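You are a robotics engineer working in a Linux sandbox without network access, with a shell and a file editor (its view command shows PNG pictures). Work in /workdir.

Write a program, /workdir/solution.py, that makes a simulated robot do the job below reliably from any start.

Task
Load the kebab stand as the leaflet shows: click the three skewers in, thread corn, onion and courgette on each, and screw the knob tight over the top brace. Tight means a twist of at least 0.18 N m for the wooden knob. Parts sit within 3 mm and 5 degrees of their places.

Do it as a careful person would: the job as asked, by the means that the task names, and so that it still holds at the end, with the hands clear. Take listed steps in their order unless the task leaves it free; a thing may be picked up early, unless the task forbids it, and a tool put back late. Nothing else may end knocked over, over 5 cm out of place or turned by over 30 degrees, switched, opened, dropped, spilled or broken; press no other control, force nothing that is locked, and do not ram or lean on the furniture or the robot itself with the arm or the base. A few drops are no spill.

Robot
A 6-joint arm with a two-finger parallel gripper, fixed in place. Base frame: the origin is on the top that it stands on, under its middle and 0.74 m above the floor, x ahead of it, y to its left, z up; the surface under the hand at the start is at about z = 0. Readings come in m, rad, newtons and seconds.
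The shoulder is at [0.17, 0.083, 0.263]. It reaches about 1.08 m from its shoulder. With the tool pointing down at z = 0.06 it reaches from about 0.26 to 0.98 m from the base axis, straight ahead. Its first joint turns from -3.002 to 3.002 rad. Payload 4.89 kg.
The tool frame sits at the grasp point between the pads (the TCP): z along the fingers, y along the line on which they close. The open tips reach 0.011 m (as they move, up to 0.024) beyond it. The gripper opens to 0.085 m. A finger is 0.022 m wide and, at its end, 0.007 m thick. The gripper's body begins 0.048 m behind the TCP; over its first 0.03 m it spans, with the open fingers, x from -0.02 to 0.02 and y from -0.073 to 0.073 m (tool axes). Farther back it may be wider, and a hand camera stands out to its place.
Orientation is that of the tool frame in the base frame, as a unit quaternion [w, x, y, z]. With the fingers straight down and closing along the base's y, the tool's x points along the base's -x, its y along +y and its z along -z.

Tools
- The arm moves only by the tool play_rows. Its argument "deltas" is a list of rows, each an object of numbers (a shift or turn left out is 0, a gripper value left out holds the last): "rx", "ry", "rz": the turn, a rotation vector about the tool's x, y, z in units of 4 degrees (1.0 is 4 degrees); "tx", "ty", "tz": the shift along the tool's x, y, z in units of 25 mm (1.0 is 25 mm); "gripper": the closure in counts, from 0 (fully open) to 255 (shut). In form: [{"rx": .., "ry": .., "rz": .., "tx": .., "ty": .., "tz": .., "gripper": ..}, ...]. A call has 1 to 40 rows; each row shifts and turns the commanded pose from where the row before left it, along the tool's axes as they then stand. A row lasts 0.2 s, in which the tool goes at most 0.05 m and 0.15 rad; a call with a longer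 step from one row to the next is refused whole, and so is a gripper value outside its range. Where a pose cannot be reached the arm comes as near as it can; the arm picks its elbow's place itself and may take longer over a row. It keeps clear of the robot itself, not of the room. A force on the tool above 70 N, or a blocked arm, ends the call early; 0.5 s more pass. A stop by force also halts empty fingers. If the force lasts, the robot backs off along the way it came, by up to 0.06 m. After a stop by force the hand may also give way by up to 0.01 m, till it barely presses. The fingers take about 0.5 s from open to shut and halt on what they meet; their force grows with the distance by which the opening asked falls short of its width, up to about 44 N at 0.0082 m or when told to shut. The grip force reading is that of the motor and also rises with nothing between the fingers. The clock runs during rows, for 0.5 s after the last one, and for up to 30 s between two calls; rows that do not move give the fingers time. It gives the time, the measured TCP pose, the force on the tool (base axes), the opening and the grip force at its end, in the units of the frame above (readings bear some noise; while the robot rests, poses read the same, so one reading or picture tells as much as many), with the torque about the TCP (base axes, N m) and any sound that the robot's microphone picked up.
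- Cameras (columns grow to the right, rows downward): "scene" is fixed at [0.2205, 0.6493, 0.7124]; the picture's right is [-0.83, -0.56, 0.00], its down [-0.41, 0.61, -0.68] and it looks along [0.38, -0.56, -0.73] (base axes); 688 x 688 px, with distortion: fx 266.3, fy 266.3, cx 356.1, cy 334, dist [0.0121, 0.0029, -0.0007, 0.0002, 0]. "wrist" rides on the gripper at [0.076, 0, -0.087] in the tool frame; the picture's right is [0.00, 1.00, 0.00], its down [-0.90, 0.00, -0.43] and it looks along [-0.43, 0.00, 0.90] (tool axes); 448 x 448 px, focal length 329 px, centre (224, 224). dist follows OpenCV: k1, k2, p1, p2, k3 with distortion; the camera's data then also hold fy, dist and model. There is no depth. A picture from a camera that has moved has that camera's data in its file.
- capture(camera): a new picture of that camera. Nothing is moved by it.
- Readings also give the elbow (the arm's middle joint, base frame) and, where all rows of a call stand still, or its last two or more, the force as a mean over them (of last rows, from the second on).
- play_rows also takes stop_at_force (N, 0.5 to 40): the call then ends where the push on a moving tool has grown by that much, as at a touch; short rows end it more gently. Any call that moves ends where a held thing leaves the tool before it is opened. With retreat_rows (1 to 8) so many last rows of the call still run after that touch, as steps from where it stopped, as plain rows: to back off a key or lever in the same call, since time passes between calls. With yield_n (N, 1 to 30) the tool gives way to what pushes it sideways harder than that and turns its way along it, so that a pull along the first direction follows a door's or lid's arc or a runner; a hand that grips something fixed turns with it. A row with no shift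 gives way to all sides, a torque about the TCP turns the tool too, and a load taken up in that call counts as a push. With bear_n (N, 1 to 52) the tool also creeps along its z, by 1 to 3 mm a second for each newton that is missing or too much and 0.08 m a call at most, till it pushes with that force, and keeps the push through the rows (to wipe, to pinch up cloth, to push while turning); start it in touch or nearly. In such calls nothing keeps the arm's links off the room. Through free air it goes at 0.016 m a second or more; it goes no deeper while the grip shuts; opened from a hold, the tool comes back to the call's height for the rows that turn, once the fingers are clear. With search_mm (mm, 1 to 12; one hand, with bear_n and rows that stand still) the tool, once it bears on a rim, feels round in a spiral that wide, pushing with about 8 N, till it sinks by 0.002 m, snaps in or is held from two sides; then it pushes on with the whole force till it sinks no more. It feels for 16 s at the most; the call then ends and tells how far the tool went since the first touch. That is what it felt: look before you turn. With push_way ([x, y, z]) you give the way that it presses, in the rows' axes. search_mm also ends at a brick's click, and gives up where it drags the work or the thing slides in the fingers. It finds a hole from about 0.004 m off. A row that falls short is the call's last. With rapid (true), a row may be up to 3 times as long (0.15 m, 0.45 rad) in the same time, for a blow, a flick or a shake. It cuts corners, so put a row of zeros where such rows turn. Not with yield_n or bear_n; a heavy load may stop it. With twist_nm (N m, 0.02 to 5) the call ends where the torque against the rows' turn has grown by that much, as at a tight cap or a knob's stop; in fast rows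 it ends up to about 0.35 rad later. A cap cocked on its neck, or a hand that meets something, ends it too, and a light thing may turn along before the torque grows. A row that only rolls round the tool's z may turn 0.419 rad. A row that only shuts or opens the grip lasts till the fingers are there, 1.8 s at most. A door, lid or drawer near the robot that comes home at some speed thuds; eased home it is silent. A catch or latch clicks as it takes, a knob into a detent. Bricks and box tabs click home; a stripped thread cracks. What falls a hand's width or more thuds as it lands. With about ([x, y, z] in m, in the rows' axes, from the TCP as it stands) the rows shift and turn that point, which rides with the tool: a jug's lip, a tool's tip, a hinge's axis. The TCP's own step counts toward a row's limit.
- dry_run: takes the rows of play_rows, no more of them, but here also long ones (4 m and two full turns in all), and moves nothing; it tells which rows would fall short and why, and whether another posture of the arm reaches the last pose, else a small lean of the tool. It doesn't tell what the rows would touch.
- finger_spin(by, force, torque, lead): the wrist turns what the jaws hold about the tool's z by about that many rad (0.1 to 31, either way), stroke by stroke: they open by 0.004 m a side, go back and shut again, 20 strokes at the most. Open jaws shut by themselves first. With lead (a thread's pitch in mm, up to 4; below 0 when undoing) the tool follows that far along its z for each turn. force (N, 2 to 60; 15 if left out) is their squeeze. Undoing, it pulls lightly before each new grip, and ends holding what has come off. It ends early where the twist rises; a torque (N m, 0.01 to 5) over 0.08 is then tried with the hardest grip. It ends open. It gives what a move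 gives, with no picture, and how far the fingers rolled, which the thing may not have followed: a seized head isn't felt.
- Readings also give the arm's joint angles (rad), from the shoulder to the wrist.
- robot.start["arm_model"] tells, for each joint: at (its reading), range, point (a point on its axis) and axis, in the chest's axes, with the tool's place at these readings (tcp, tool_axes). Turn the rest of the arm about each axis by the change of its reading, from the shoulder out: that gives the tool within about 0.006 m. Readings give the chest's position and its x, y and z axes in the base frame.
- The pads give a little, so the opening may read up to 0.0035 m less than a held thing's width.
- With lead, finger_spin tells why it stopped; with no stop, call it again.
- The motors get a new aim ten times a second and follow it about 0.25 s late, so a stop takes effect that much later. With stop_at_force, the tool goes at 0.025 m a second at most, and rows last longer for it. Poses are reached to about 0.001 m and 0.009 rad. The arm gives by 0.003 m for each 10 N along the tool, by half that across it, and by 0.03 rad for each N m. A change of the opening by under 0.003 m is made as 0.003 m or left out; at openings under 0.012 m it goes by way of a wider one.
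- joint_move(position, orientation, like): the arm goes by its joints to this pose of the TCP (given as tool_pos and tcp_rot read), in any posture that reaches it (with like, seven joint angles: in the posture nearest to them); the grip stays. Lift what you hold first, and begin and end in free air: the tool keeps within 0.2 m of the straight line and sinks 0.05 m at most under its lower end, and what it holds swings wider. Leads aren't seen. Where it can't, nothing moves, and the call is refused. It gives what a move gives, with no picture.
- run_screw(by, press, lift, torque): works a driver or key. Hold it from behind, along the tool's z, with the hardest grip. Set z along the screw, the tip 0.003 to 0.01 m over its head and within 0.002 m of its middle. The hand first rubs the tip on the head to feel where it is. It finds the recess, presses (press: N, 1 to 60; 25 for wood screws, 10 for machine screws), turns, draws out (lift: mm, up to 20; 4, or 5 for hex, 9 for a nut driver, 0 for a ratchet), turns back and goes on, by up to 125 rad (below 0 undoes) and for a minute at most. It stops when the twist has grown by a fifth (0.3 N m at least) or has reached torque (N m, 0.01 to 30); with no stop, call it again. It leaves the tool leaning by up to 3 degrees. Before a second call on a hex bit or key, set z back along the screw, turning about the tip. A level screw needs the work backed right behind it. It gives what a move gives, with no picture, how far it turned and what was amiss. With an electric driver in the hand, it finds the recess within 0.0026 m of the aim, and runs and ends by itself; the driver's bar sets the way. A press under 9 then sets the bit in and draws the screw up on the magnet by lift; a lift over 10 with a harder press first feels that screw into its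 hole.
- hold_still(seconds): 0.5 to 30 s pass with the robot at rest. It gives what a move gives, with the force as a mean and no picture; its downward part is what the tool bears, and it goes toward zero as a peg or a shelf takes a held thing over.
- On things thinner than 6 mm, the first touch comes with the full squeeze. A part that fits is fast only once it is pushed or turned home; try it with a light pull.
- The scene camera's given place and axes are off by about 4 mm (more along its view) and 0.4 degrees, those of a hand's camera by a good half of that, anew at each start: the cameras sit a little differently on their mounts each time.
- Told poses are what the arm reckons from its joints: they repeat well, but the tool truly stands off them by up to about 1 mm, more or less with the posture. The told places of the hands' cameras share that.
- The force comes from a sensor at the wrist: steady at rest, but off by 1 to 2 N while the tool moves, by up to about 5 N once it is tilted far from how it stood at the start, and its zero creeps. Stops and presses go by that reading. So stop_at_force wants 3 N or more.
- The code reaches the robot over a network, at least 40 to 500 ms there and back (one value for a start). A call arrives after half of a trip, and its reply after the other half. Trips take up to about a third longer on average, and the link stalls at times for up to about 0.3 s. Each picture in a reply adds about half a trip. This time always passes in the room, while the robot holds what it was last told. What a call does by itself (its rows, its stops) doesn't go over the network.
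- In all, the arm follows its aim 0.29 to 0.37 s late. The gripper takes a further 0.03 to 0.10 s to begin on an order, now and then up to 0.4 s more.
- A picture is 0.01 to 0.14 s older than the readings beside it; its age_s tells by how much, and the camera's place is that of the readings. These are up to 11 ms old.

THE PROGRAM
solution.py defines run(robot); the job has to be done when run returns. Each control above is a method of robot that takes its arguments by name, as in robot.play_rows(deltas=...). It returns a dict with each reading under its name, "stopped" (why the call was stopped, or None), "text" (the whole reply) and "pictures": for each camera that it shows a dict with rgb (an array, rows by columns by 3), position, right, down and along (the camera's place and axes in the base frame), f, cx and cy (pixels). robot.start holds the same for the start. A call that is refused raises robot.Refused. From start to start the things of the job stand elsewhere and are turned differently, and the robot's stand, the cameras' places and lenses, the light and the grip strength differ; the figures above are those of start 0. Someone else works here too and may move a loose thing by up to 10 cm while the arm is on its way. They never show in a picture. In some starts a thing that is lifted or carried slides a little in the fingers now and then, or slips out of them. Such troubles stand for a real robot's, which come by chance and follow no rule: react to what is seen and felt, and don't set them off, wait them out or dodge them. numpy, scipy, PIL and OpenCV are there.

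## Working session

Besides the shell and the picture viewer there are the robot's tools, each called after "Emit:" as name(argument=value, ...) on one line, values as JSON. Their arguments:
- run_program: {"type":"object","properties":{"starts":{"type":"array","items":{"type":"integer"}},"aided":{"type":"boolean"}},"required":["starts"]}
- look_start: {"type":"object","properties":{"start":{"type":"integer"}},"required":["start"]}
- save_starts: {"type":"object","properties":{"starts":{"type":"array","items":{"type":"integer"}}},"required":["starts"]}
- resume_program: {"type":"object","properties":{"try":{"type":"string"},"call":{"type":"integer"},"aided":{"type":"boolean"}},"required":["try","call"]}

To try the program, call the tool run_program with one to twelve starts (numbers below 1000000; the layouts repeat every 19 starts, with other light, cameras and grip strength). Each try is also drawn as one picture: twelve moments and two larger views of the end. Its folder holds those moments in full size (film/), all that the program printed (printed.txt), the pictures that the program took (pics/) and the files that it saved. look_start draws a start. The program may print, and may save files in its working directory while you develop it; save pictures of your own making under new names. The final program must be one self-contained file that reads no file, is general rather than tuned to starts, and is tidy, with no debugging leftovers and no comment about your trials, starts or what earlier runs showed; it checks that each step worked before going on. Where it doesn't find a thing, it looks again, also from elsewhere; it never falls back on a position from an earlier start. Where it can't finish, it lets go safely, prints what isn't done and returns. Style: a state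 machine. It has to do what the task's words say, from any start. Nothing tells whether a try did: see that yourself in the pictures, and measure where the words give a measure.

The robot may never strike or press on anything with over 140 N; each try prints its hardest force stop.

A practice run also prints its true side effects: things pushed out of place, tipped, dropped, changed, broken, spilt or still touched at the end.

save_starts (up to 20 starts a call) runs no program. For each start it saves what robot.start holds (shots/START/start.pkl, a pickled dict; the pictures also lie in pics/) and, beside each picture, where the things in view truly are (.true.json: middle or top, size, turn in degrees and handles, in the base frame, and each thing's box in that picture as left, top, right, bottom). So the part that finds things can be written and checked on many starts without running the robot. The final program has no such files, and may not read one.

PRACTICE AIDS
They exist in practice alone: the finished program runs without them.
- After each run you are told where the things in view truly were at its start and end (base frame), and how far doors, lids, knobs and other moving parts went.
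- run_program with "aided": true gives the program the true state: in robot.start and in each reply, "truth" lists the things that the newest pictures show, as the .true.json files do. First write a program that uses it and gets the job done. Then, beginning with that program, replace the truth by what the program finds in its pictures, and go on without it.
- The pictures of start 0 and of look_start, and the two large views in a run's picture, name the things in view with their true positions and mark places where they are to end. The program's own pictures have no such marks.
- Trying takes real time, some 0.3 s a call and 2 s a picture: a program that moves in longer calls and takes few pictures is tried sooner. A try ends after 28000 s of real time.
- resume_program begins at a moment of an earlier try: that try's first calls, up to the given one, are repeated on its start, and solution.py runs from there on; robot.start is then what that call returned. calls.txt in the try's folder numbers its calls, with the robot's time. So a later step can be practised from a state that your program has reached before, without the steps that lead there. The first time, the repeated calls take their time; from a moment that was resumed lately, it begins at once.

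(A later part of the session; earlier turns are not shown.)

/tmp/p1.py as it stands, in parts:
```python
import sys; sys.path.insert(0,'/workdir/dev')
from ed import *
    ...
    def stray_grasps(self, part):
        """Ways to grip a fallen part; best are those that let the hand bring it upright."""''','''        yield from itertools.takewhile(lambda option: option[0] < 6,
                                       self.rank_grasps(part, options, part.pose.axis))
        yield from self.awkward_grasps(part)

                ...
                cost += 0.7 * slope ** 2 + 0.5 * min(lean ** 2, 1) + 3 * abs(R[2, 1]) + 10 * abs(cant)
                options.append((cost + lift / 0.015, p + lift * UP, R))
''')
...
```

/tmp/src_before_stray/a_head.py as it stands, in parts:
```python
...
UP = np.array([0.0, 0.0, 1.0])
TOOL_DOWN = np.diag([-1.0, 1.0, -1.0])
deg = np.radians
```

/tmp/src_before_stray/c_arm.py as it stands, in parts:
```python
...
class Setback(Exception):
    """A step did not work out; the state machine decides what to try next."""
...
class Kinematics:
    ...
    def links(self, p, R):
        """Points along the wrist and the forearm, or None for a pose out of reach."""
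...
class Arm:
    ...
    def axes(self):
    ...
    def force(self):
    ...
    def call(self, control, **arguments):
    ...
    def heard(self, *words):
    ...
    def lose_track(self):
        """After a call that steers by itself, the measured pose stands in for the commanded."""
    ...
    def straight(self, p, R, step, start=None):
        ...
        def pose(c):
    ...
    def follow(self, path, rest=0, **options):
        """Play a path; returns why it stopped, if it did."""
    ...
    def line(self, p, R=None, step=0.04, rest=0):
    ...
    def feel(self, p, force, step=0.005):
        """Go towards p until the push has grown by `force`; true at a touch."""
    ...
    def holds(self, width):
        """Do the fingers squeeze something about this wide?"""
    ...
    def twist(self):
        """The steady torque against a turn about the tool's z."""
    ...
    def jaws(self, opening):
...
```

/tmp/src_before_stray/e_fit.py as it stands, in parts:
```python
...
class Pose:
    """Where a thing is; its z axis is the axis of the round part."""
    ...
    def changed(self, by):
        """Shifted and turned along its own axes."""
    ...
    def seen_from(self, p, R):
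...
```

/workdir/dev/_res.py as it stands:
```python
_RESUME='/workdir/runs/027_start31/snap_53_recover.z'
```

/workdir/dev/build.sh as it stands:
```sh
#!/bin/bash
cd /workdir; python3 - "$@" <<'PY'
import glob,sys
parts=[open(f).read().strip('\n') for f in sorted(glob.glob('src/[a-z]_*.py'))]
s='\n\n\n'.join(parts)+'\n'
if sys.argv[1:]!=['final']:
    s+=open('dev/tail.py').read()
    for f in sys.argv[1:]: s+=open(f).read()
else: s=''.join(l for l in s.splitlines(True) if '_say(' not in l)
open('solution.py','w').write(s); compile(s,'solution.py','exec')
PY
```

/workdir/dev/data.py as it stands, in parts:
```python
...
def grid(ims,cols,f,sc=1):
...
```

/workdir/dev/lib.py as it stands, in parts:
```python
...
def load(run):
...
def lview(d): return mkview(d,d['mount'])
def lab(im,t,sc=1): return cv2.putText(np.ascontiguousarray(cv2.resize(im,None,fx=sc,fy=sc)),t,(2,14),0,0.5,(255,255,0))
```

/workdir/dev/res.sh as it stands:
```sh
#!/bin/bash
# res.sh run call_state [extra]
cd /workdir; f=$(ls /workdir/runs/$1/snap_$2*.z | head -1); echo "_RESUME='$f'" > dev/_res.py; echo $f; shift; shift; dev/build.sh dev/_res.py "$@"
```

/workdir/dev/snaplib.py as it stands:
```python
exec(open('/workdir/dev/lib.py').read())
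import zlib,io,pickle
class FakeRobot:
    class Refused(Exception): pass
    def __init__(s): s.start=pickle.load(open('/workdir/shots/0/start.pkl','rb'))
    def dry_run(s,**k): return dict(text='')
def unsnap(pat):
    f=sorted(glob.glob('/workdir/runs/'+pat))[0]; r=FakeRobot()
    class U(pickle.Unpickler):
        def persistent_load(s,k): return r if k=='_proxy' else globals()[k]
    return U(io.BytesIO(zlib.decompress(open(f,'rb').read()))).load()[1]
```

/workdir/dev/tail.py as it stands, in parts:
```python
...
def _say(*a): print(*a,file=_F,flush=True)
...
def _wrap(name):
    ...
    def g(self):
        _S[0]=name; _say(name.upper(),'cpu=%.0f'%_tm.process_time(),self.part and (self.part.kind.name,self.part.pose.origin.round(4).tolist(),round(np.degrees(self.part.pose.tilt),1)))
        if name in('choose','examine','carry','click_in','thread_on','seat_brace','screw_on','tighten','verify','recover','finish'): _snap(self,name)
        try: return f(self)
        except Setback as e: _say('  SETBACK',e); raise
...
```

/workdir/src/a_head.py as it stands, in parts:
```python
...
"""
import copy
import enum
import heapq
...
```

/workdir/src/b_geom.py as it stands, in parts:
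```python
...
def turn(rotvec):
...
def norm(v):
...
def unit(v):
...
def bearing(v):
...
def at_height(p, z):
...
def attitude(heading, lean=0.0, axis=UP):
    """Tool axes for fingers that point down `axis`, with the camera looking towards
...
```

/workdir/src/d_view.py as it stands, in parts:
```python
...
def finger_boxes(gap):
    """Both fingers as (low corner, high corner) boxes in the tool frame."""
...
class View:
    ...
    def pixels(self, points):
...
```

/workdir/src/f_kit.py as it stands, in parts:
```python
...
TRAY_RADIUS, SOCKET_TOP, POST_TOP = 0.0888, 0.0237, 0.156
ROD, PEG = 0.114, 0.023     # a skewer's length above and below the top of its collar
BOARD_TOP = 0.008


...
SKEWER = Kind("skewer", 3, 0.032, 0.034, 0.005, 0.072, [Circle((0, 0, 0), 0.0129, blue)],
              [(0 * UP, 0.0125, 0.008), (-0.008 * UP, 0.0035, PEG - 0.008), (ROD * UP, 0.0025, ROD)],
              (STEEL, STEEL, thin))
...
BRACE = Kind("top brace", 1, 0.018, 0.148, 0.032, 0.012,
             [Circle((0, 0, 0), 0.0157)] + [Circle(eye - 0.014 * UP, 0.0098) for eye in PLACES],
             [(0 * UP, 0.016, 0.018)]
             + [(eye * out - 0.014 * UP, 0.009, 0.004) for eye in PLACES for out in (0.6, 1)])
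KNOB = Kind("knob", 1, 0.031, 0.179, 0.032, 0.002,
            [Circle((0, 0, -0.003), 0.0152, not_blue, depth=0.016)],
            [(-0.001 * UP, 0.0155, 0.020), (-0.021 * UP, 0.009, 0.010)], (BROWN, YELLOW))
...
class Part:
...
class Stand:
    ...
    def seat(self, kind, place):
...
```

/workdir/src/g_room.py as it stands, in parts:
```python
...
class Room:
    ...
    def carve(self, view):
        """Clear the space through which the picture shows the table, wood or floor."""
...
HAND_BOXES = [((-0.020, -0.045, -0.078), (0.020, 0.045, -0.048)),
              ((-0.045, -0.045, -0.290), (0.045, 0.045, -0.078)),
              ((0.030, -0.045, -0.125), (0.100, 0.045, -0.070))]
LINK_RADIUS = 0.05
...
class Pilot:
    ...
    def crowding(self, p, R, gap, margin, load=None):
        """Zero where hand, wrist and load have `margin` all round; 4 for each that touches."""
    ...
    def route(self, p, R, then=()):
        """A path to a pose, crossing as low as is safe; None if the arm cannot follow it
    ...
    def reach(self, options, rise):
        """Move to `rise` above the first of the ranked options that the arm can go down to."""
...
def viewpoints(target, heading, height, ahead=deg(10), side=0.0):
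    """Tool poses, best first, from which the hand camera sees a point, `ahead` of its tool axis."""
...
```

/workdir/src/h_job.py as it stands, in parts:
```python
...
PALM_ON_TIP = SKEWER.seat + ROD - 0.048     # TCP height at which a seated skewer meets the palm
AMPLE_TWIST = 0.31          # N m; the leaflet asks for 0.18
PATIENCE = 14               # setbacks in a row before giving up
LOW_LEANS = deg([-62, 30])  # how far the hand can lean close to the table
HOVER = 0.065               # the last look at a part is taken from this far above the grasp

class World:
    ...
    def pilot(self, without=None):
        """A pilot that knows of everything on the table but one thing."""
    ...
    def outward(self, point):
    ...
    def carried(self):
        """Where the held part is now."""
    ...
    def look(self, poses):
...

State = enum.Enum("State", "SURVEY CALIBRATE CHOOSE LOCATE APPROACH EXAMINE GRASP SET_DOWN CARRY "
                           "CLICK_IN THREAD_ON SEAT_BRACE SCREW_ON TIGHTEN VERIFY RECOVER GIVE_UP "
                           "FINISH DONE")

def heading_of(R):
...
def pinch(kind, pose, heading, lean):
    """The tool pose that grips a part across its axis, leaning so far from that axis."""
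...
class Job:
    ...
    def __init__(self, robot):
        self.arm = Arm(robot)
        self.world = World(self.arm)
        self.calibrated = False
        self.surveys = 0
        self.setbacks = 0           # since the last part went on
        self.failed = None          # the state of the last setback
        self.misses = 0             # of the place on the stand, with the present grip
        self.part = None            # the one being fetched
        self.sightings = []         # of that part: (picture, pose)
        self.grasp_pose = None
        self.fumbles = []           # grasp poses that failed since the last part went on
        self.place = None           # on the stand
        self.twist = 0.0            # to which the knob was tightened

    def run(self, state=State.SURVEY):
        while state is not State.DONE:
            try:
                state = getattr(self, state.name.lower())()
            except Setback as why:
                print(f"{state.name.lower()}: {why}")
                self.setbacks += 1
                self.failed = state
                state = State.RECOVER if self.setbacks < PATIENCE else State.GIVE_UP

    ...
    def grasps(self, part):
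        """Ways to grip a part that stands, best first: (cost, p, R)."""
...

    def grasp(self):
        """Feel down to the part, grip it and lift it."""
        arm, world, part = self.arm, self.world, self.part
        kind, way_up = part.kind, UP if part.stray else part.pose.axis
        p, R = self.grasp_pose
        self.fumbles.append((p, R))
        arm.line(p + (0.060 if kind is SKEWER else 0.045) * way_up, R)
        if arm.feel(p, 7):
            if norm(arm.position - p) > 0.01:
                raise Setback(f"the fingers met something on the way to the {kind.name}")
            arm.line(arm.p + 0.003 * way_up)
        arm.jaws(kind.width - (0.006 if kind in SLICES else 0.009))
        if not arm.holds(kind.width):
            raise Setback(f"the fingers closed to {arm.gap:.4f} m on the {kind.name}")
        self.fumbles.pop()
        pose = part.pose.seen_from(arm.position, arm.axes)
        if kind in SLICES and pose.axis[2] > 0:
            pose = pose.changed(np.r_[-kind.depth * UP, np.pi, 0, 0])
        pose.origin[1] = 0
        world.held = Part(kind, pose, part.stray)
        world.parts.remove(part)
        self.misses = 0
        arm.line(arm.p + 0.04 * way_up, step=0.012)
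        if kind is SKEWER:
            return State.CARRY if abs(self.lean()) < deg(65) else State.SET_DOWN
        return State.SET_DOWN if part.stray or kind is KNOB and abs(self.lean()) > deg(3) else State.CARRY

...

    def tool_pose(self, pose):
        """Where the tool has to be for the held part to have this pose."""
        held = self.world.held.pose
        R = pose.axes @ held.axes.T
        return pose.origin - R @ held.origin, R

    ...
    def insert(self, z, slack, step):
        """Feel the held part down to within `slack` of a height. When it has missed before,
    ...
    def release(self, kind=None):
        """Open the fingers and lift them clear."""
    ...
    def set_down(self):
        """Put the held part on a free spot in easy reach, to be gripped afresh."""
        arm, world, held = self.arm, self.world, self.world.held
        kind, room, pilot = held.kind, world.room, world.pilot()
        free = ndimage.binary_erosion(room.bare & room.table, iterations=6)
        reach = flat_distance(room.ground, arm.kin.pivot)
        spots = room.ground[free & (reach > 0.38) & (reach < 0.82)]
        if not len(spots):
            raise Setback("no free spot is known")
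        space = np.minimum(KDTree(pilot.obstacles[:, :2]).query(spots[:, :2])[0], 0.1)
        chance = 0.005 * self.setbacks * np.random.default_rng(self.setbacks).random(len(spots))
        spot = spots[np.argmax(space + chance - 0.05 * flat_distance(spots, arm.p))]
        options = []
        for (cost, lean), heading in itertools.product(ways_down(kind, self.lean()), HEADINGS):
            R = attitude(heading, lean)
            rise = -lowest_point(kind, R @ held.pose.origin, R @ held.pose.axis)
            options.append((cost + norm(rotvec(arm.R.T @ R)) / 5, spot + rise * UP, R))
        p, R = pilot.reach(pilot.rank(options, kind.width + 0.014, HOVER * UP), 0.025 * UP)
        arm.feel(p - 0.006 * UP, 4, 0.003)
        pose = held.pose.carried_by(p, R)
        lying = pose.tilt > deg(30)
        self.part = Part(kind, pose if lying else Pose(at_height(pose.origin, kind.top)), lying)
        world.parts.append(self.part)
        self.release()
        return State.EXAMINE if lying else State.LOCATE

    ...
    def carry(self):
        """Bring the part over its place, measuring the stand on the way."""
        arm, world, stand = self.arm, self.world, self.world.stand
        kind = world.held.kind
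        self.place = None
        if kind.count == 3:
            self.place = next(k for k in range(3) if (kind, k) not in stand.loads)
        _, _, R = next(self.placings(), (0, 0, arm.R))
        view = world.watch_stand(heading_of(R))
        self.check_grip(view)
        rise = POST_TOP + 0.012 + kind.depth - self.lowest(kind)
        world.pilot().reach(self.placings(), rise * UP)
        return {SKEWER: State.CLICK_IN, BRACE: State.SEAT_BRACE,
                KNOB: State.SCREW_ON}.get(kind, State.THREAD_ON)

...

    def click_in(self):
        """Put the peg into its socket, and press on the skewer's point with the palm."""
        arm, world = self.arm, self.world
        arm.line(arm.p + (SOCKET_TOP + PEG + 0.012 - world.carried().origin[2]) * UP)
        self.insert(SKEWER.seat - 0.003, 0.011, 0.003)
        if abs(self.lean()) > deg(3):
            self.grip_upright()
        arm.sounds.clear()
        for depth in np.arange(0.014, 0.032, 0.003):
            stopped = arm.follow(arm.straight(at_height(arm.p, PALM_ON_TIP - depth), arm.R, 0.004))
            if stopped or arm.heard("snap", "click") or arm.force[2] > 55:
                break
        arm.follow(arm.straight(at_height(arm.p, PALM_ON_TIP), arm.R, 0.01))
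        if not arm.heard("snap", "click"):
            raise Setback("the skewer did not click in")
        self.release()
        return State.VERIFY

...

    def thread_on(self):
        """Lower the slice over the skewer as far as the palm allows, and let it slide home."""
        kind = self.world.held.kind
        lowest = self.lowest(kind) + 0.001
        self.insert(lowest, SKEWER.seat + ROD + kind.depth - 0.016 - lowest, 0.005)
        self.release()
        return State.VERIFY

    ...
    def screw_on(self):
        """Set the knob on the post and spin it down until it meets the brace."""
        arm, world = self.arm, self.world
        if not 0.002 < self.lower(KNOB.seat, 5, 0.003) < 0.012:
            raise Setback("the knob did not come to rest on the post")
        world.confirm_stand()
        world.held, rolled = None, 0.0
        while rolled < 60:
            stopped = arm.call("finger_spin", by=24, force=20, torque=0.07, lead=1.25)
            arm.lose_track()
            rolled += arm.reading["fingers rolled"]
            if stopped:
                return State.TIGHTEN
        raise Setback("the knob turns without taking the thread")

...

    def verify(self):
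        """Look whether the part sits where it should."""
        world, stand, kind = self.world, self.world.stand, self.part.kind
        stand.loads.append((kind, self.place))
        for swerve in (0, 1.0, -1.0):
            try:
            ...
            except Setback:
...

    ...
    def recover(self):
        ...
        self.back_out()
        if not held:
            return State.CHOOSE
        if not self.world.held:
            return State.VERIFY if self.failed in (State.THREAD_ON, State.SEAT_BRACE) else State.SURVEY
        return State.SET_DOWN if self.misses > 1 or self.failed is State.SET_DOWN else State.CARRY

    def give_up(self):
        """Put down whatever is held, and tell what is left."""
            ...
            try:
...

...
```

```bash
cd /workdir && cat > dev/ed.py <<'E'
def _p(f): return f if '/' in f else '/workdir/src/%s.py'%f
def sub(f,a,b):
    f=_p(f); s=open(f).read(); assert s.count(a)==1,(f,a,s.count(a)); open(f,'w').write(s.replace(a,b))
def cut(f,a,b,new):
    f=_p(f); s=open(f).read(); assert s.count(a)==1,(f,a,s.count(a)); i=s.index(a); k=s.index(b,i); open(f,'w').write(s[:i]+new+s[k:])
E
python3 /tmp/p1.py && cat > /tmp/p2.py <<'E'
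import sys; sys.path.insert(0,'/workdir/dev')
from ed import *
sub('h_job','options.append((cost + lift / 0.015, p + lift * UP, R))','options.append((AWKWARD + cost + lift / 0.015, p + lift * UP, R))')
sub('h_job','lambda option: option[0] < 6,','lambda option: option[0] < AWKWARD,')
sub('h_job','HOVER = 0.065 ','AWKWARD = 6                 # the cost from which a grasp counts as a last resort\nHOVER = 0.065 ')
sub('h_job','''"CLICK_IN THREAD_ON SEAT_BRACE SCREW_ON TIGHTEN VERIFY RECOVER GIVE_UP "
                           "FINISH DONE")''','''"PLUG_IN REGRIP CLICK_IN THREAD_ON SEAT_BRACE SCREW_ON UNSCREW TIGHTEN "
                           "VERIFY RECOVER GIVE_UP FINISH DONE")''')
cut('h_job','''        if kind is SKEWER:
            return State.CARRY if abs(self.lean())''','''    def tool_pose''','''        askew = np.arccos(np.clip(-pose.axis[2], -1, 1))
        if kind is SKEWER:
            return State.CARRY if askew < deg(65) else State.SET_DOWN
        square = askew < deg(3 if kind is KNOB else 31) and abs(pose.axis[1]) < 0.05
        return State.CARRY if square and not part.stray else State.SET_DOWN

    def lean(self):
        """How far the hand leans from the axis of the part that it holds."""
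        axis = self.world.held.pose.axis
        return np.arctan2(-axis[0], -axis[2])

''')
sub('h_job','''            R = attitude(heading, lean)
            rise''','''            R = attitude(heading, lean, held.pose.axis[1] / 2)    # the pads may have squared it up
            rise''')
sub('h_job','{SKEWER: State.CLICK_IN, BRACE','{SKEWER: State.PLUG_IN, BRACE')
cut('h_job','    def click_in(self):','    def thread_on','''    def plug_in(self):
        """Put the skewer's peg into its socket."""
        arm = self.arm
        arm.line(arm.p + (SOCKET_TOP + PEG + 0.012 - self.world.carried().origin[2]) * UP)
        self.insert(SKEWER.seat - 0.003, 0.011, 0.003)
        if abs(self.lean()) < deg(3):
            return State.CLICK_IN
        self.release()
        return State.REGRIP

    def regrip(self):
        """Take a skewer that stands loose in its socket from straight above."""
        arm, world, stand = self.arm, self.world, self.world.stand
        rod = stand.seat(SKEWER, self.place).changed(np.r_[0.006 * UP, 0, 0, 0])
        inward = bearing(stand.pose.origin - rod.origin)
        arm.jaws(0.028)
        p, _ = world.pilot().reach([(0, *pinch(SKEWER, rod, inward + way)) for way in (0, np.pi)], 0.08 * UP)
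        arm.feel(p + 0.002 * UP, 7)
        arm.jaws(0)
        if not arm.holds(SKEWER.width):
            raise Setback("the skewer did not stay in its socket")
        world.held = Part(SKEWER, rod.seen_from(arm.position, arm.axes))
        return State.CLICK_IN

    def click_in(self):
        """Press on the skewer's point with the palm till it clicks."""
        arm = self.arm
        arm.sounds.clear()
        for depth in np.arange(0.014, 0.032, 0.003):
            stopped = arm.follow(arm.straight(at_height(arm.p, PALM_ON_TIP - depth), arm.R, 0.004))
            if stopped or arm.heard("snap", "click") or arm.force[2] > 55:
                break
        arm.follow(arm.straight(at_height(arm.p, max(arm.p[2], PALM_ON_TIP)), arm.R, 0.01))
        if not arm.heard("snap", "click"):
            self.misses += 1
            raise Setback("the skewer did not click in")
        self.release()
        if arm.heard("pop"):
            raise Setback("the skewer sprang out of its catch")
        return State.VERIFY

''')
cut('h_job','        world.held, rolled = None, 0.0','    def verify','''        world.held, rolled, stopped = None, 0.0, None
        while rolled < 2 * THREAD and not stopped:
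            stopped = arm.call("finger_spin", by=24, force=20, torque=0.07, lead=THREAD_PITCH)
            arm.lose_track()
            rolled += arm.reading["fingers rolled"]
        return State.TIGHTEN if stopped and rolled > 0.7 * THREAD else State.UNSCREW

    def unscrew(self):
        """The knob binds early or turns for ever: take it off, to start afresh."""
        arm, world = self.arm, self.world
        for _ in range(2):
            arm.call("finger_spin", by=-24, force=20, lead=-THREAD_PITCH)
            arm.lose_track()
            if arm.holds(KNOB.width):
                world.held = Part(KNOB, Pose(KNOB.grip * UP, TOOL_DOWN))
                break
        self.misses += 2
        raise Setback("the knob did not take the thread")

    def tighten(self):
        """Turn the knob on with the hardest grip, pressing down so that the stand stays put."""
        arm = self.arm
        arm.line(at_height(arm.p, KNOB.seat + KNOB.grip), arm.R @ turn(-arm.roll * UP))
        slack, twists, self.twist = arm.twist(), [0.0], 0.0
        arm.jaws(0)
        arm.line(arm.p - 0.004 * UP)
        while self.twist < AMPLE_TWIST and len(twists) - np.argmax(twists) < 5 and len(twists) < 20:
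            arm.line(arm.p, arm.R @ turn(deg(7) * UP))
            twists.append(arm.twist() - slack)
            self.twist = max(self.twist, np.mean(twists[-2:]))
        _say("twists", np.round(twists, 2).tolist())
        arm.line(arm.p + 0.004 * UP)
        arm.jaws(KNOB.width + 0.014)
        if self.twist < SURE_TWIST:
            raise Setback(f"the knob took only {self.twist:.2f} N m")
        self.release(KNOB)
        return State.VERIFY

''')
sub('h_job','AMPLE_TWIST = 0.31          # N m; the leaflet asks for 0.18\n','SURE_TWIST, AMPLE_TWIST = 0.22, 0.29        # N m; the job asks for 0.18\n')
sub('f_kit','BOARD_TOP = 0.008\n','THREAD, THREAD_PITCH = 34, 1.25     # how far the knob turns to its seat, and mm per turn\nBOARD_TOP = 0.008\n')
cut('h_job','''        if not held:
            return State.CHOOSE''','''    def give_up''','''        if not held:
            return {State.CLICK_IN: State.REGRIP, State.TIGHTEN: State.TIGHTEN}.get(self.failed, State.CHOOSE)
        if not self.world.held:
            return State.VERIFY if self.failed in (State.THREAD_ON, State.SEAT_BRACE) else State.SURVEY
        return State.SET_DOWN if self.misses > 1 or self.failed is State.SET_DOWN else State.CARRY

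''')
sub('/workdir/dev/tail.py',"'carry','click_in'","'carry','plug_in','set_down'")
E
python3 /tmp/p2.py; cat > /tmp/k1.py <<'E'
exec(open('/workdir/dev/snaplib.py').read())
import time
j=unsnap('028_start31/snap_515_choose*'); w=j.world; arm=j.arm
t=time.time()
for n,(c,p,R) in enumerate(j.grasps(j.part)):
    if n>8: break
    pl=w.pilot(without=j.part)
    print(round(c,2),np.degrees(heading_of(R)).round(),p.round(3),R[:,2].round(2),R[:,1].round(2),np.round([pl.crowding(p+s*HOVER*UP,R,0.05,0.014) for s in(0,.5,1)],1),np.round([pl.crowding(p+s*HOVER*UP,R,0.05,0.008) for s in(0,.5,1,2,3)],1), pl.route(p+HOVER*UP,R) is not None)
print(time.time()-t)
R=attitude(0.3,0.2,0.3); print(R.T@UP, 'cant 0.3')
E
python3 /tmp/k1.py
```

```text
37.34 -259.0 [ 0.868 -0.548  0.034] [-0.   -0.81 -0.59] [-0.95 -0.19  0.26] [25.4 15.7 11. ] [35.2 18.8 11.8  0.   0. ] False
40.87 90.0 [ 0.868 -0.548  0.035] [-0.   -0.77 -0.64] [-1.  0. -0.] [34.  17.3 14.5] [56.5 19.7 15.8  0.2  0. ] False
42.76 -259.0 [ 0.867 -0.548  0.035] [ 0.06 -0.78 -0.63] [-0.97 -0.18  0.13] [33.3 23.3 18.8] [53.1 31.8 23.   1.7  0. ] False
49.66 79.0 [ 0.868 -0.548  0.034] [ 0.   -0.81 -0.59] [-0.95  0.19 -0.26] [37.7 18.9 11.3] [57.3 22.  12.   0.   0. ] False
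49.74 -249.0 [ 0.866 -0.548  0.034] [ 0.14 -0.8  -0.59] [-0.9  -0.35  0.26] [37.8 27.3 21. ] [58.1 39.6 27.6  1.3  0. ] False
50.95 -246.0 [ 0.867 -0.549  0.035] [ 0.07 -0.71 -0.7 ] [-0.87 -0.39  0.31] [39.1 34.7 27.4] [62.6 55.8 40.  14.2  0. ] False
53.94 89.0 [ 0.867 -0.548  0.035] [ 0.07 -0.77 -0.63] [-0.99  0.01 -0.13] [44.5 26.4 18.5] [71.1 36.  23.1  2.3  0. ] False
54.29 -258.0 [ 0.868 -0.55   0.035] [ 0.02 -0.66 -0.75] [-0.96 -0.21  0.16] [45.1 43.7 37.1] [80.5 77.5 64.3 16.4  0. ] False
54.72 -260.0 [ 0.866 -0.548  0.035] [ 0.13 -0.75 -0.64] [-0.98 -0.17  0.  ] [47.8 32.9 27.5] [79.7 50.8 40.3  7.7  0. ] False
8.828933715820312
[-0.1987  0.2896 -0.9363] cant 0.3
```

```bash
cd /workdir && cat > /tmp/k1.py <<'E'
exec(open('/workdir/dev/snaplib.py').read())
j=unsnap('028_start31/snap_515_choose*'); w=j.world; arm=j.arm
pl=w.pilot(without=j.part)
def gaps(p,R,gap=0.05):
    local=(pl.obstacles-p)@R; g=[]
    for low,high in finger_boxes(gap)+HAND_BOXES:
        b=np.maximum(low-local,local-high); g.append((norm(np.maximum(b,0))+np.minimum(b.max(1),0)).min())
    L=arm.kin.links(p,R); g.append(norm(pl.obstacles[:,None]-L).min()-LINK_RADIUS)
    return np.round(1e3*np.array(g)).astype(int)
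out=[]
for h,l,c in itertools.product(range(0,360,10),range(-60,61,10),range(-48,49,6)):
    p,R=pinch(KNOB,j.part.pose,deg(h),deg(l),deg(c))
    if arm.kin.links(p,R) is not None and arm.kin.links(p+HOVER*UP,R) is not None:
        g=gaps(p,R); out.append((g.min(),h,l,c,g))
for cm in (0,12,24,30,36,48):
    for o in sorted([o for o in out if abs(o[3])<=cm],key=lambda o:-o[0])[:3]: print(cm,o)
E
python3 /tmp/k1.py
```

```text
0 (np.int64(-14), 100, -60, 0, array([ 13,   1, -12,  70,  67,  62, -14,   7,   6, -14]))
0 (np.int64(-14), 100, -50, 0, array([ 13,   1, -11,  70,  67,  64, -14,   7,   5, -11]))
0 (np.int64(-14), 110, -60, 0, array([ 13,  -1, -14,  67,  60,  51, -14,  -7,  -3,  -7]))
12 (np.int64(-12), 100, -60, -6, array([ 14,  -1, -12,  69,  63,  56, -12,  -2,  -2,  -3]))
12 (np.int64(-13), 80, -50, -12, array([ 13,   3, -13,  71,  69,  68, -12,   8,  -3,  -4]))
12 (np.int64(-13), 90, -50, -6, array([ 14,   2, -10,  72,  69,  68, -13,   7,   3,  -8]))
24 (np.int64(-7), 120, -50, 24, array([13,  3, -7, 68, 68, 65, -7, 16, 26, -2]))
24 (np.int64(-11), 70, -50, -18, array([ 13,   3, -11,  69,  69,  67, -11,  11,  -7,  -2]))
24 (np.int64(-11), 130, -40, 24, array([ 13,   4, -10,  64,  62,  57, -11,   5,  24, -10]))
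30 (np.int64(-5), 130, -40, 30, array([14,  5, -5, 64, 64, 61, -5, 15, 34, -3]))
30 (np.int64(-7), 120, -50, 24, array([13,  3, -7, 68, 68, 65, -7, 16, 26, -2]))
30 (np.int64(-7), 310, 40, -30, array([64, 64, 61, 14,  5, -5, -5, 15, -7, -3]))
36 (np.int64(-5), 130, -40, 30, array([14,  5, -5, 64, 64, 61, -5, 15, 34, -3]))
36 (np.int64(-7), 120, -50, 24, array([13,  3, -7, 68, 68, 65, -7, 16, 26, -2]))
36 (np.int64(-7), 310, 40, -30, array([64, 64, 61, 14,  5, -5, -5, 15, -7, -3]))
48 (np.int64(-2), 170, -10, 48, array([29, 26, 13, 44, 43, 35, 13, 11, 70, -2]))
48 (np.int64(-2), 190, 10, 48, array([43, 42, 34, 30, 25, 12, 13, 15, 61, -2]))
48 (np.int64(-3), 180, 0, 48, array([37, 36, 28, 38, 36, 28, 22, 14, 75, -3]))
```

```bash
cd /workdir && cat > /tmp/k3.py <<'E'
exec(open('/workdir/dev/lib.py').read())
L=load('027_start31')['log']
c=np.array([0.78,-0.56,0.1]); sel=[]
for i,d in enumerate(L):
    v=lview(d); u=v.pixels(c[None])[0]
    if 40<u[0]<410 and 40<u[1]<330 and all(norm(v.origin-o)>0.12 for _,o in sel): sel.append((i,v.origin))
print([(i,o.round(2).tolist()) for i,o in sel])
grid([lab(L[i]['pic']['rgb'],str(i)) for i,_ in sel[:6]],3,'/workdir/dev/v.png',1)
E
python3 /tmp/k3.py
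```

```text
[(3, [0.61, -0.48, 0.46]), (7, [0.7, -0.31, 0.46]), (119, [0.45, -0.34, 0.37]), (122, [0.73, -0.41, 0.37]), (175, [0.59, -0.25, 0.46])]
```

View /workdir/dev/v.png

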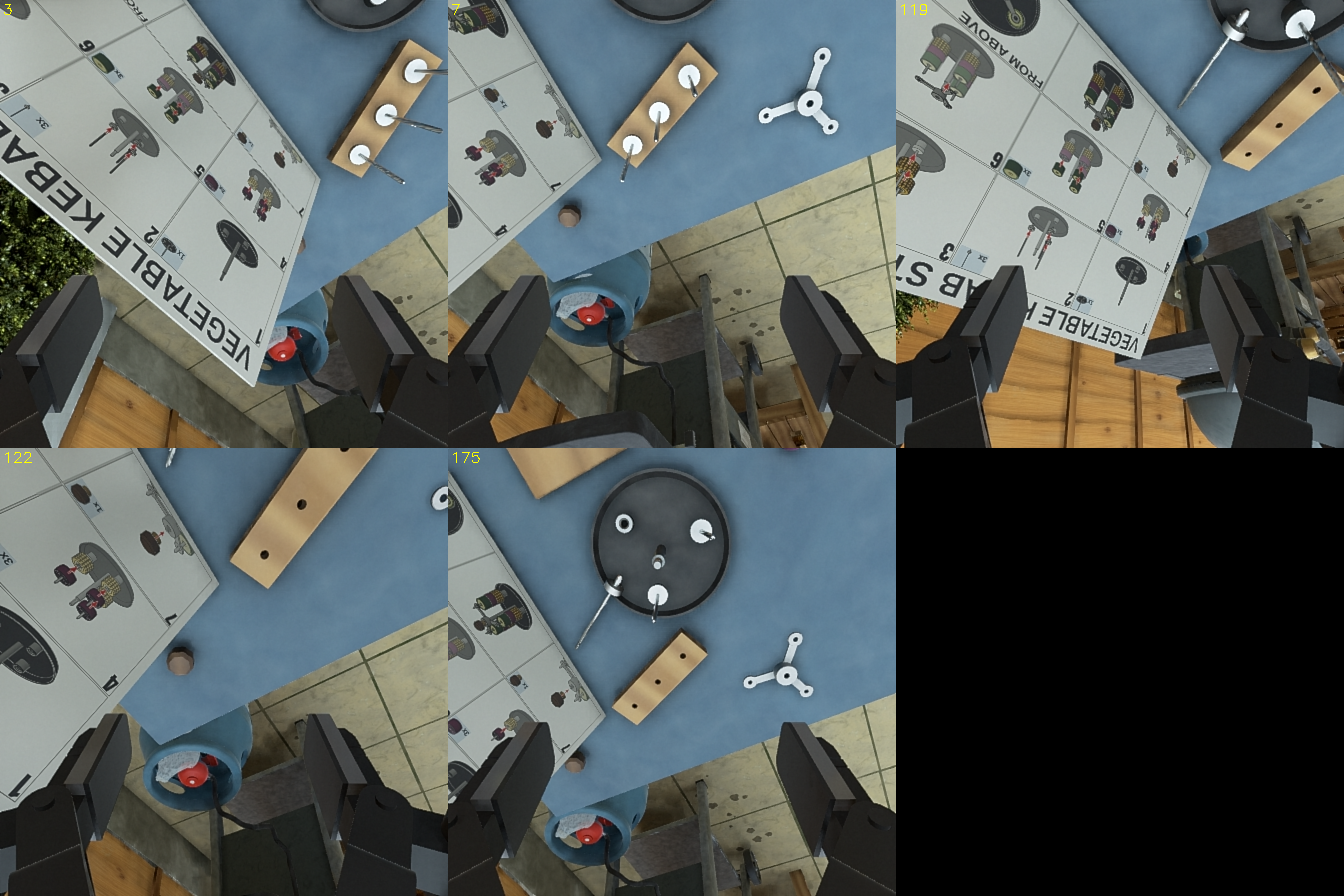

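```bash
cd /workdir && cat > /tmp/k4.py <<'E'
exec(open('/workdir/dev/snaplib.py').read())
L=load('027_start31')['log']
def tri(obs):
    A=0;b=0
    for i,u in obs:
        v=lview(L[i]); r=unit(v.axes@[(u[0]-224)/329,(u[1]-224)/329,1]); M=np.eye(3)-np.outer(r,r); A=A+M; b=b+M@v.origin
    return np.linalg.solve(A,b)
B=tri([(3,(319,178)),(119,(314,170)),(7,(152,159)),(122,(218,135))]); T=tri([(3,(252,385)),(119,(244,358))])
print(B,T,norm(T-B),np.degrees(np.arcsin(unit(T-B)[2])))
j=unsnap('028_start31/snap_515_choose*'); w=j.world; arm=j.arm
up=T-B; side=unit(np.cross(up,UP)); side*=-np.sign(side[0])
board=np.array([B+a*up+b*side for a in np.linspace(0,1,70) for b in np.linspace(0,0.4,80)])
def gaps(p,R,gap=0.046):
    local=(board-p)@R; g=[]
    for low,high in finger_boxes(gap)+HAND_BOXES:
        b=np.maximum(low-local,local-high); g.append((norm(np.maximum(b,0))+np.minimum(b.max(1),0)).min())
    L=arm.kin.links(p,R); g.append(norm(board[::3,None]-L).min()-LINK_RADIUS)
    return np.round(1e3*np.array(g)).astype(int)
out=[]
for h,l,c in itertools.product(range(0,360,10),range(-60,61,10),range(-24,25,12)):
    p,R=pinch(KNOB,j.part.pose,deg(h),deg(l),deg(c))
    if arm.kin.links(p,R) is not None and arm.kin.links(p+HOVER*UP,R) is not None:
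        g=gaps(p,R); out.append((g.min(),h,l,c,g))
for cm in (0,12,24):
    for o in sorted([o for o in out if abs(o[3])<=cm],key=lambda o:-o[0])[:5]: print(cm,o)
E
python3 /tmp/k4.py
```

```text
[ 0.8079 -0.4723  0.016 ] [ 0.8109 -0.6228  0.2639] 0.2901082390468091 58.72963734276863
0 (np.int64(-4), 110, -30, 0, array([70, 50, 20, 91, 78, 65, -4, -1,  6, 36]))
0 (np.int64(-4), 290, 30, 0, array([91, 78, 65, 70, 50, 20, -4, -1,  2, 36]))
0 (np.int64(-6), 110, -40, 0, array([71, 49, 19, 91, 77, 63, -6, -1,  3, 38]))
0 (np.int64(-6), 120, -50, 0, array([76, 54, 23, 88, 70, 50, -4, -6, -6, 22]))
0 (np.int64(-6), 290, 40, 0, array([91, 77, 63, 71, 49, 19, -6, -1,  3, 38]))
12 (np.int64(-2), 310, 30, -12, array([86, 73, 58, 74, 54, 25, -1, -1, -2, 39]))
12 (np.int64(-4), 110, -30, 0, array([70, 50, 20, 91, 78, 65, -4, -1,  6, 36]))
12 (np.int64(-4), 290, 30, 0, array([91, 78, 65, 70, 50, 20, -4, -1,  2, 36]))
12 (np.int64(-4), 310, 40, -12, array([87, 72, 54, 74, 53, 22, -4, -1, -2, 36]))
12 (np.int64(-5), 120, -30, 12, array([69, 49, 19, 91, 79, 68, -5,  9, 24, 45]))
24 (np.int64(3), 210, 10, 24, array([98, 83, 61, 62, 40,  6,  5,  3, 63, 37]))
24 (np.int64(-2), 200, 0, 24, array([96, 80, 56, 63, 42, 14, 13, -2, 68, 29]))
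24 (np.int64(-2), 310, 30, -12, array([86, 73, 58, 74, 54, 25, -1, -1, -2, 39]))
24 (np.int64(-2), 320, 30, -24, array([86, 73, 58, 73, 53, 23, -2,  7,  2, 46]))
24 (np.int64(-3), 170, -10, 24, array([86, 69, 42, 71, 59, 40, 27, -3, 67, 36]))
```

```bash
cd /workdir && cat > /tmp/p3.py <<'E'
import sys; sys.path.insert(0,'/workdir/dev')
from ed import *
sub('g_room','''              ((-0.045, -0.045, -0.290), (0.045, 0.045, -0.078)),
''','''              ((-0.041, -0.024, -0.290), (0.041, 0.024, -0.078)),       # these two make a cylinder
              ((-0.024, -0.043, -0.290), (0.024, 0.043, -0.078)),
''')
sub('h_job','''"SURVEY CALIBRATE CHOOSE LOCATE APPROACH EXAMINE GRASP SET_DOWN CARRY "''','''"SURVEY CALIBRATE CHOOSE LOCATE APPROACH EXAMINE LOOK_ROUND GRASP SET_DOWN CARRY "''')
sub('h_job','''    def grasp(self):''','''    def look_round(self):
        """The part seems hemmed in: see from more sides how much room there is."""
        world, centre = self.world, self.part.pose.origin
        for swerve in deg([-100, -55, 55, 100]) + 0.5 * np.sin(self.setbacks):
            with contextlib.suppress(NoWay):
                world.room.carve(world.look(viewpoints(centre, world.outward(centre) + swerve, 0.36, deg(30))))
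        return State.CHOOSE

    def grasp(self):''')
sub('a_head','import copy\n','import contextlib\nimport copy\n')
sub('h_job','''                self.failed = state
''','''                self.failed, self.hemmed_in = state, isinstance(why, NoWay)
''')
sub('h_job','''        self.misses = 0             #''','''        self.hemmed_in = False      # was that for lack of a way?
        self.misses = 0             #''')
sub('h_job','''        if not held:
            return {State''','''        if self.hemmed_in and self.failed in (State.APPROACH, State.EXAMINE):
            return State.LOOK_ROUND
        if not held:
            return {State''')
E
python3 /tmp/p3.py; dev/res.sh 028_start31 503 && python3 dev/smoke.py
```

```text
/workdir/runs/028_start31/snap_503_choose.z
```

```bash
cd /workdir && sed -n '50,56p;500,506p' runs/028_start31/calls.txt | cut -c1-150; head -3 runs/028_start31/calls.txt | cut -c1-150
```

```text
50 68.3 s play_rows
51 69.9 s play_rows
52 70.1 s dry_run
53 74.9 s play_rows
54 76.4 s play_rows
55 77.5 s joint_move
56 78.9 s play_rows
500 724.0 s play_rows
501 724.1 s dry_run
502 725.8 s play_rows
503 725.9 s capture
504 727.1 s dry_run
505 730.5 s play_rows
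506 730.6 s capture
1 1.4 s play_rows
2 2.5 s joint_move
3 2.6 s dry_run
```

Emit:
resume_program(try="028_start31", call=503, aided=true)

```text
start 31: the program ran to its end; ended at 1073 s after 220 calls; force stops 1, the hardest at 77 N; side effects: none; picture: runs/029_start31/film.png
truly, at the start (base frame, m): kebab stand middle [0.625, -0.28, 0.078], turned -180.0 degrees; corn wheel middle [0.478, -0.204, 0.023], turned 180.0 degrees; corn wheel middle [0.281, -0.269, 0.02], turned -147.0 degrees; corn wheel middle [0.274, -0.191, 0.019], turned -128.0 degrees; onion slice middle [0.388, -0.185, 0.02], turned -90.0 degrees; onion slice middle [0.573, -0.09, 0.012], turned 91.0 degrees; onion slice middle [0.471, -0.103, 0.012], turned -134.0 degrees; courgette slice middle [0.409, -0.264, 0.022], turned -26.0 degrees; courgette slice middle [0.317, -0.458, 0.014], turned 57.0 degrees; courgette slice middle [0.213, -0.381, 0.014], turned -168.0 degrees; top brace middle [0.852, -0.18, 0.009], turned -125.0 degrees; steel skewer middle [0.766, -0.314, 0.078], turned -157.0 degrees; steel skewer middle [0.787, -0.365, 0.078], turned -157.0 degrees; steel skewer middle [0.809, -0.415, 0.078], turned -157.0 degrees; vegetable board middle [0.403, -0.28, 0.004], turned 180.0 degrees; chorizo sausage middle [0.168, -0.175, 0.02], turned -85.0 degrees
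truly, at the end (base frame, m): kebab stand middle [0.617, -0.273, 0.078], turned 180.0 degrees; corn wheel middle [0.716, -0.317, 0.024], turned -10.0 degrees; corn wheel middle [0.592, -0.329, 0.03], turned -151.0 degrees; corn wheel middle [0.629, -0.233, 0.04], turned 174.0 degrees; onion slice middle [0.627, -0.238, 0.067], turned -161.0 degrees; onion slice middle [0.733, -0.374, 0.021], turned -152.0 degrees; onion slice middle [0.567, -0.244, 0.02], turned 98.0 degrees; courgette slice middle [0.55, -0.278, 0.033], turned 22.0 degrees; courgette slice middle [0.672, -0.318, 0.034], turned -109.0 degrees; courgette slice middle [0.68, -0.205, 0.036], turned -90.0 degrees; top brace middle [0.623, -0.261, 0.158], turned 169.0 degrees; steel skewer middle [0.665, -0.342, 0.022], turned -136.0 degrees; steel skewer middle [0.715, -0.253, 0.022], turned 87.0 degrees; steel skewer middle [0.652, -0.221, 0.021], turned 137.0 degrees; wooden knob middle [0.8, -0.191, 0.016], turned 129.0 degrees; skewer block middle [0.789, -0.364, 0.012], turned -157.0 degrees
locate: a move did not arrive: it fell short
approach: the place is out of reach
carry: the stand is not to be seen
carry: the stand is not to be seen
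carry: the stand is not to be seen
carry: the stand is not to be seen
carry: the stand is not to be seen
carry: the stand is not to be seen
carry: the stand is not to be seen
carry: the stand is not to be seen
carry: the stand is not to be seen
carry: the stand is not to be seen
carry: the stand is not to be seen
carry: the stand is not to be seen
Not done: knob
loads 13
```

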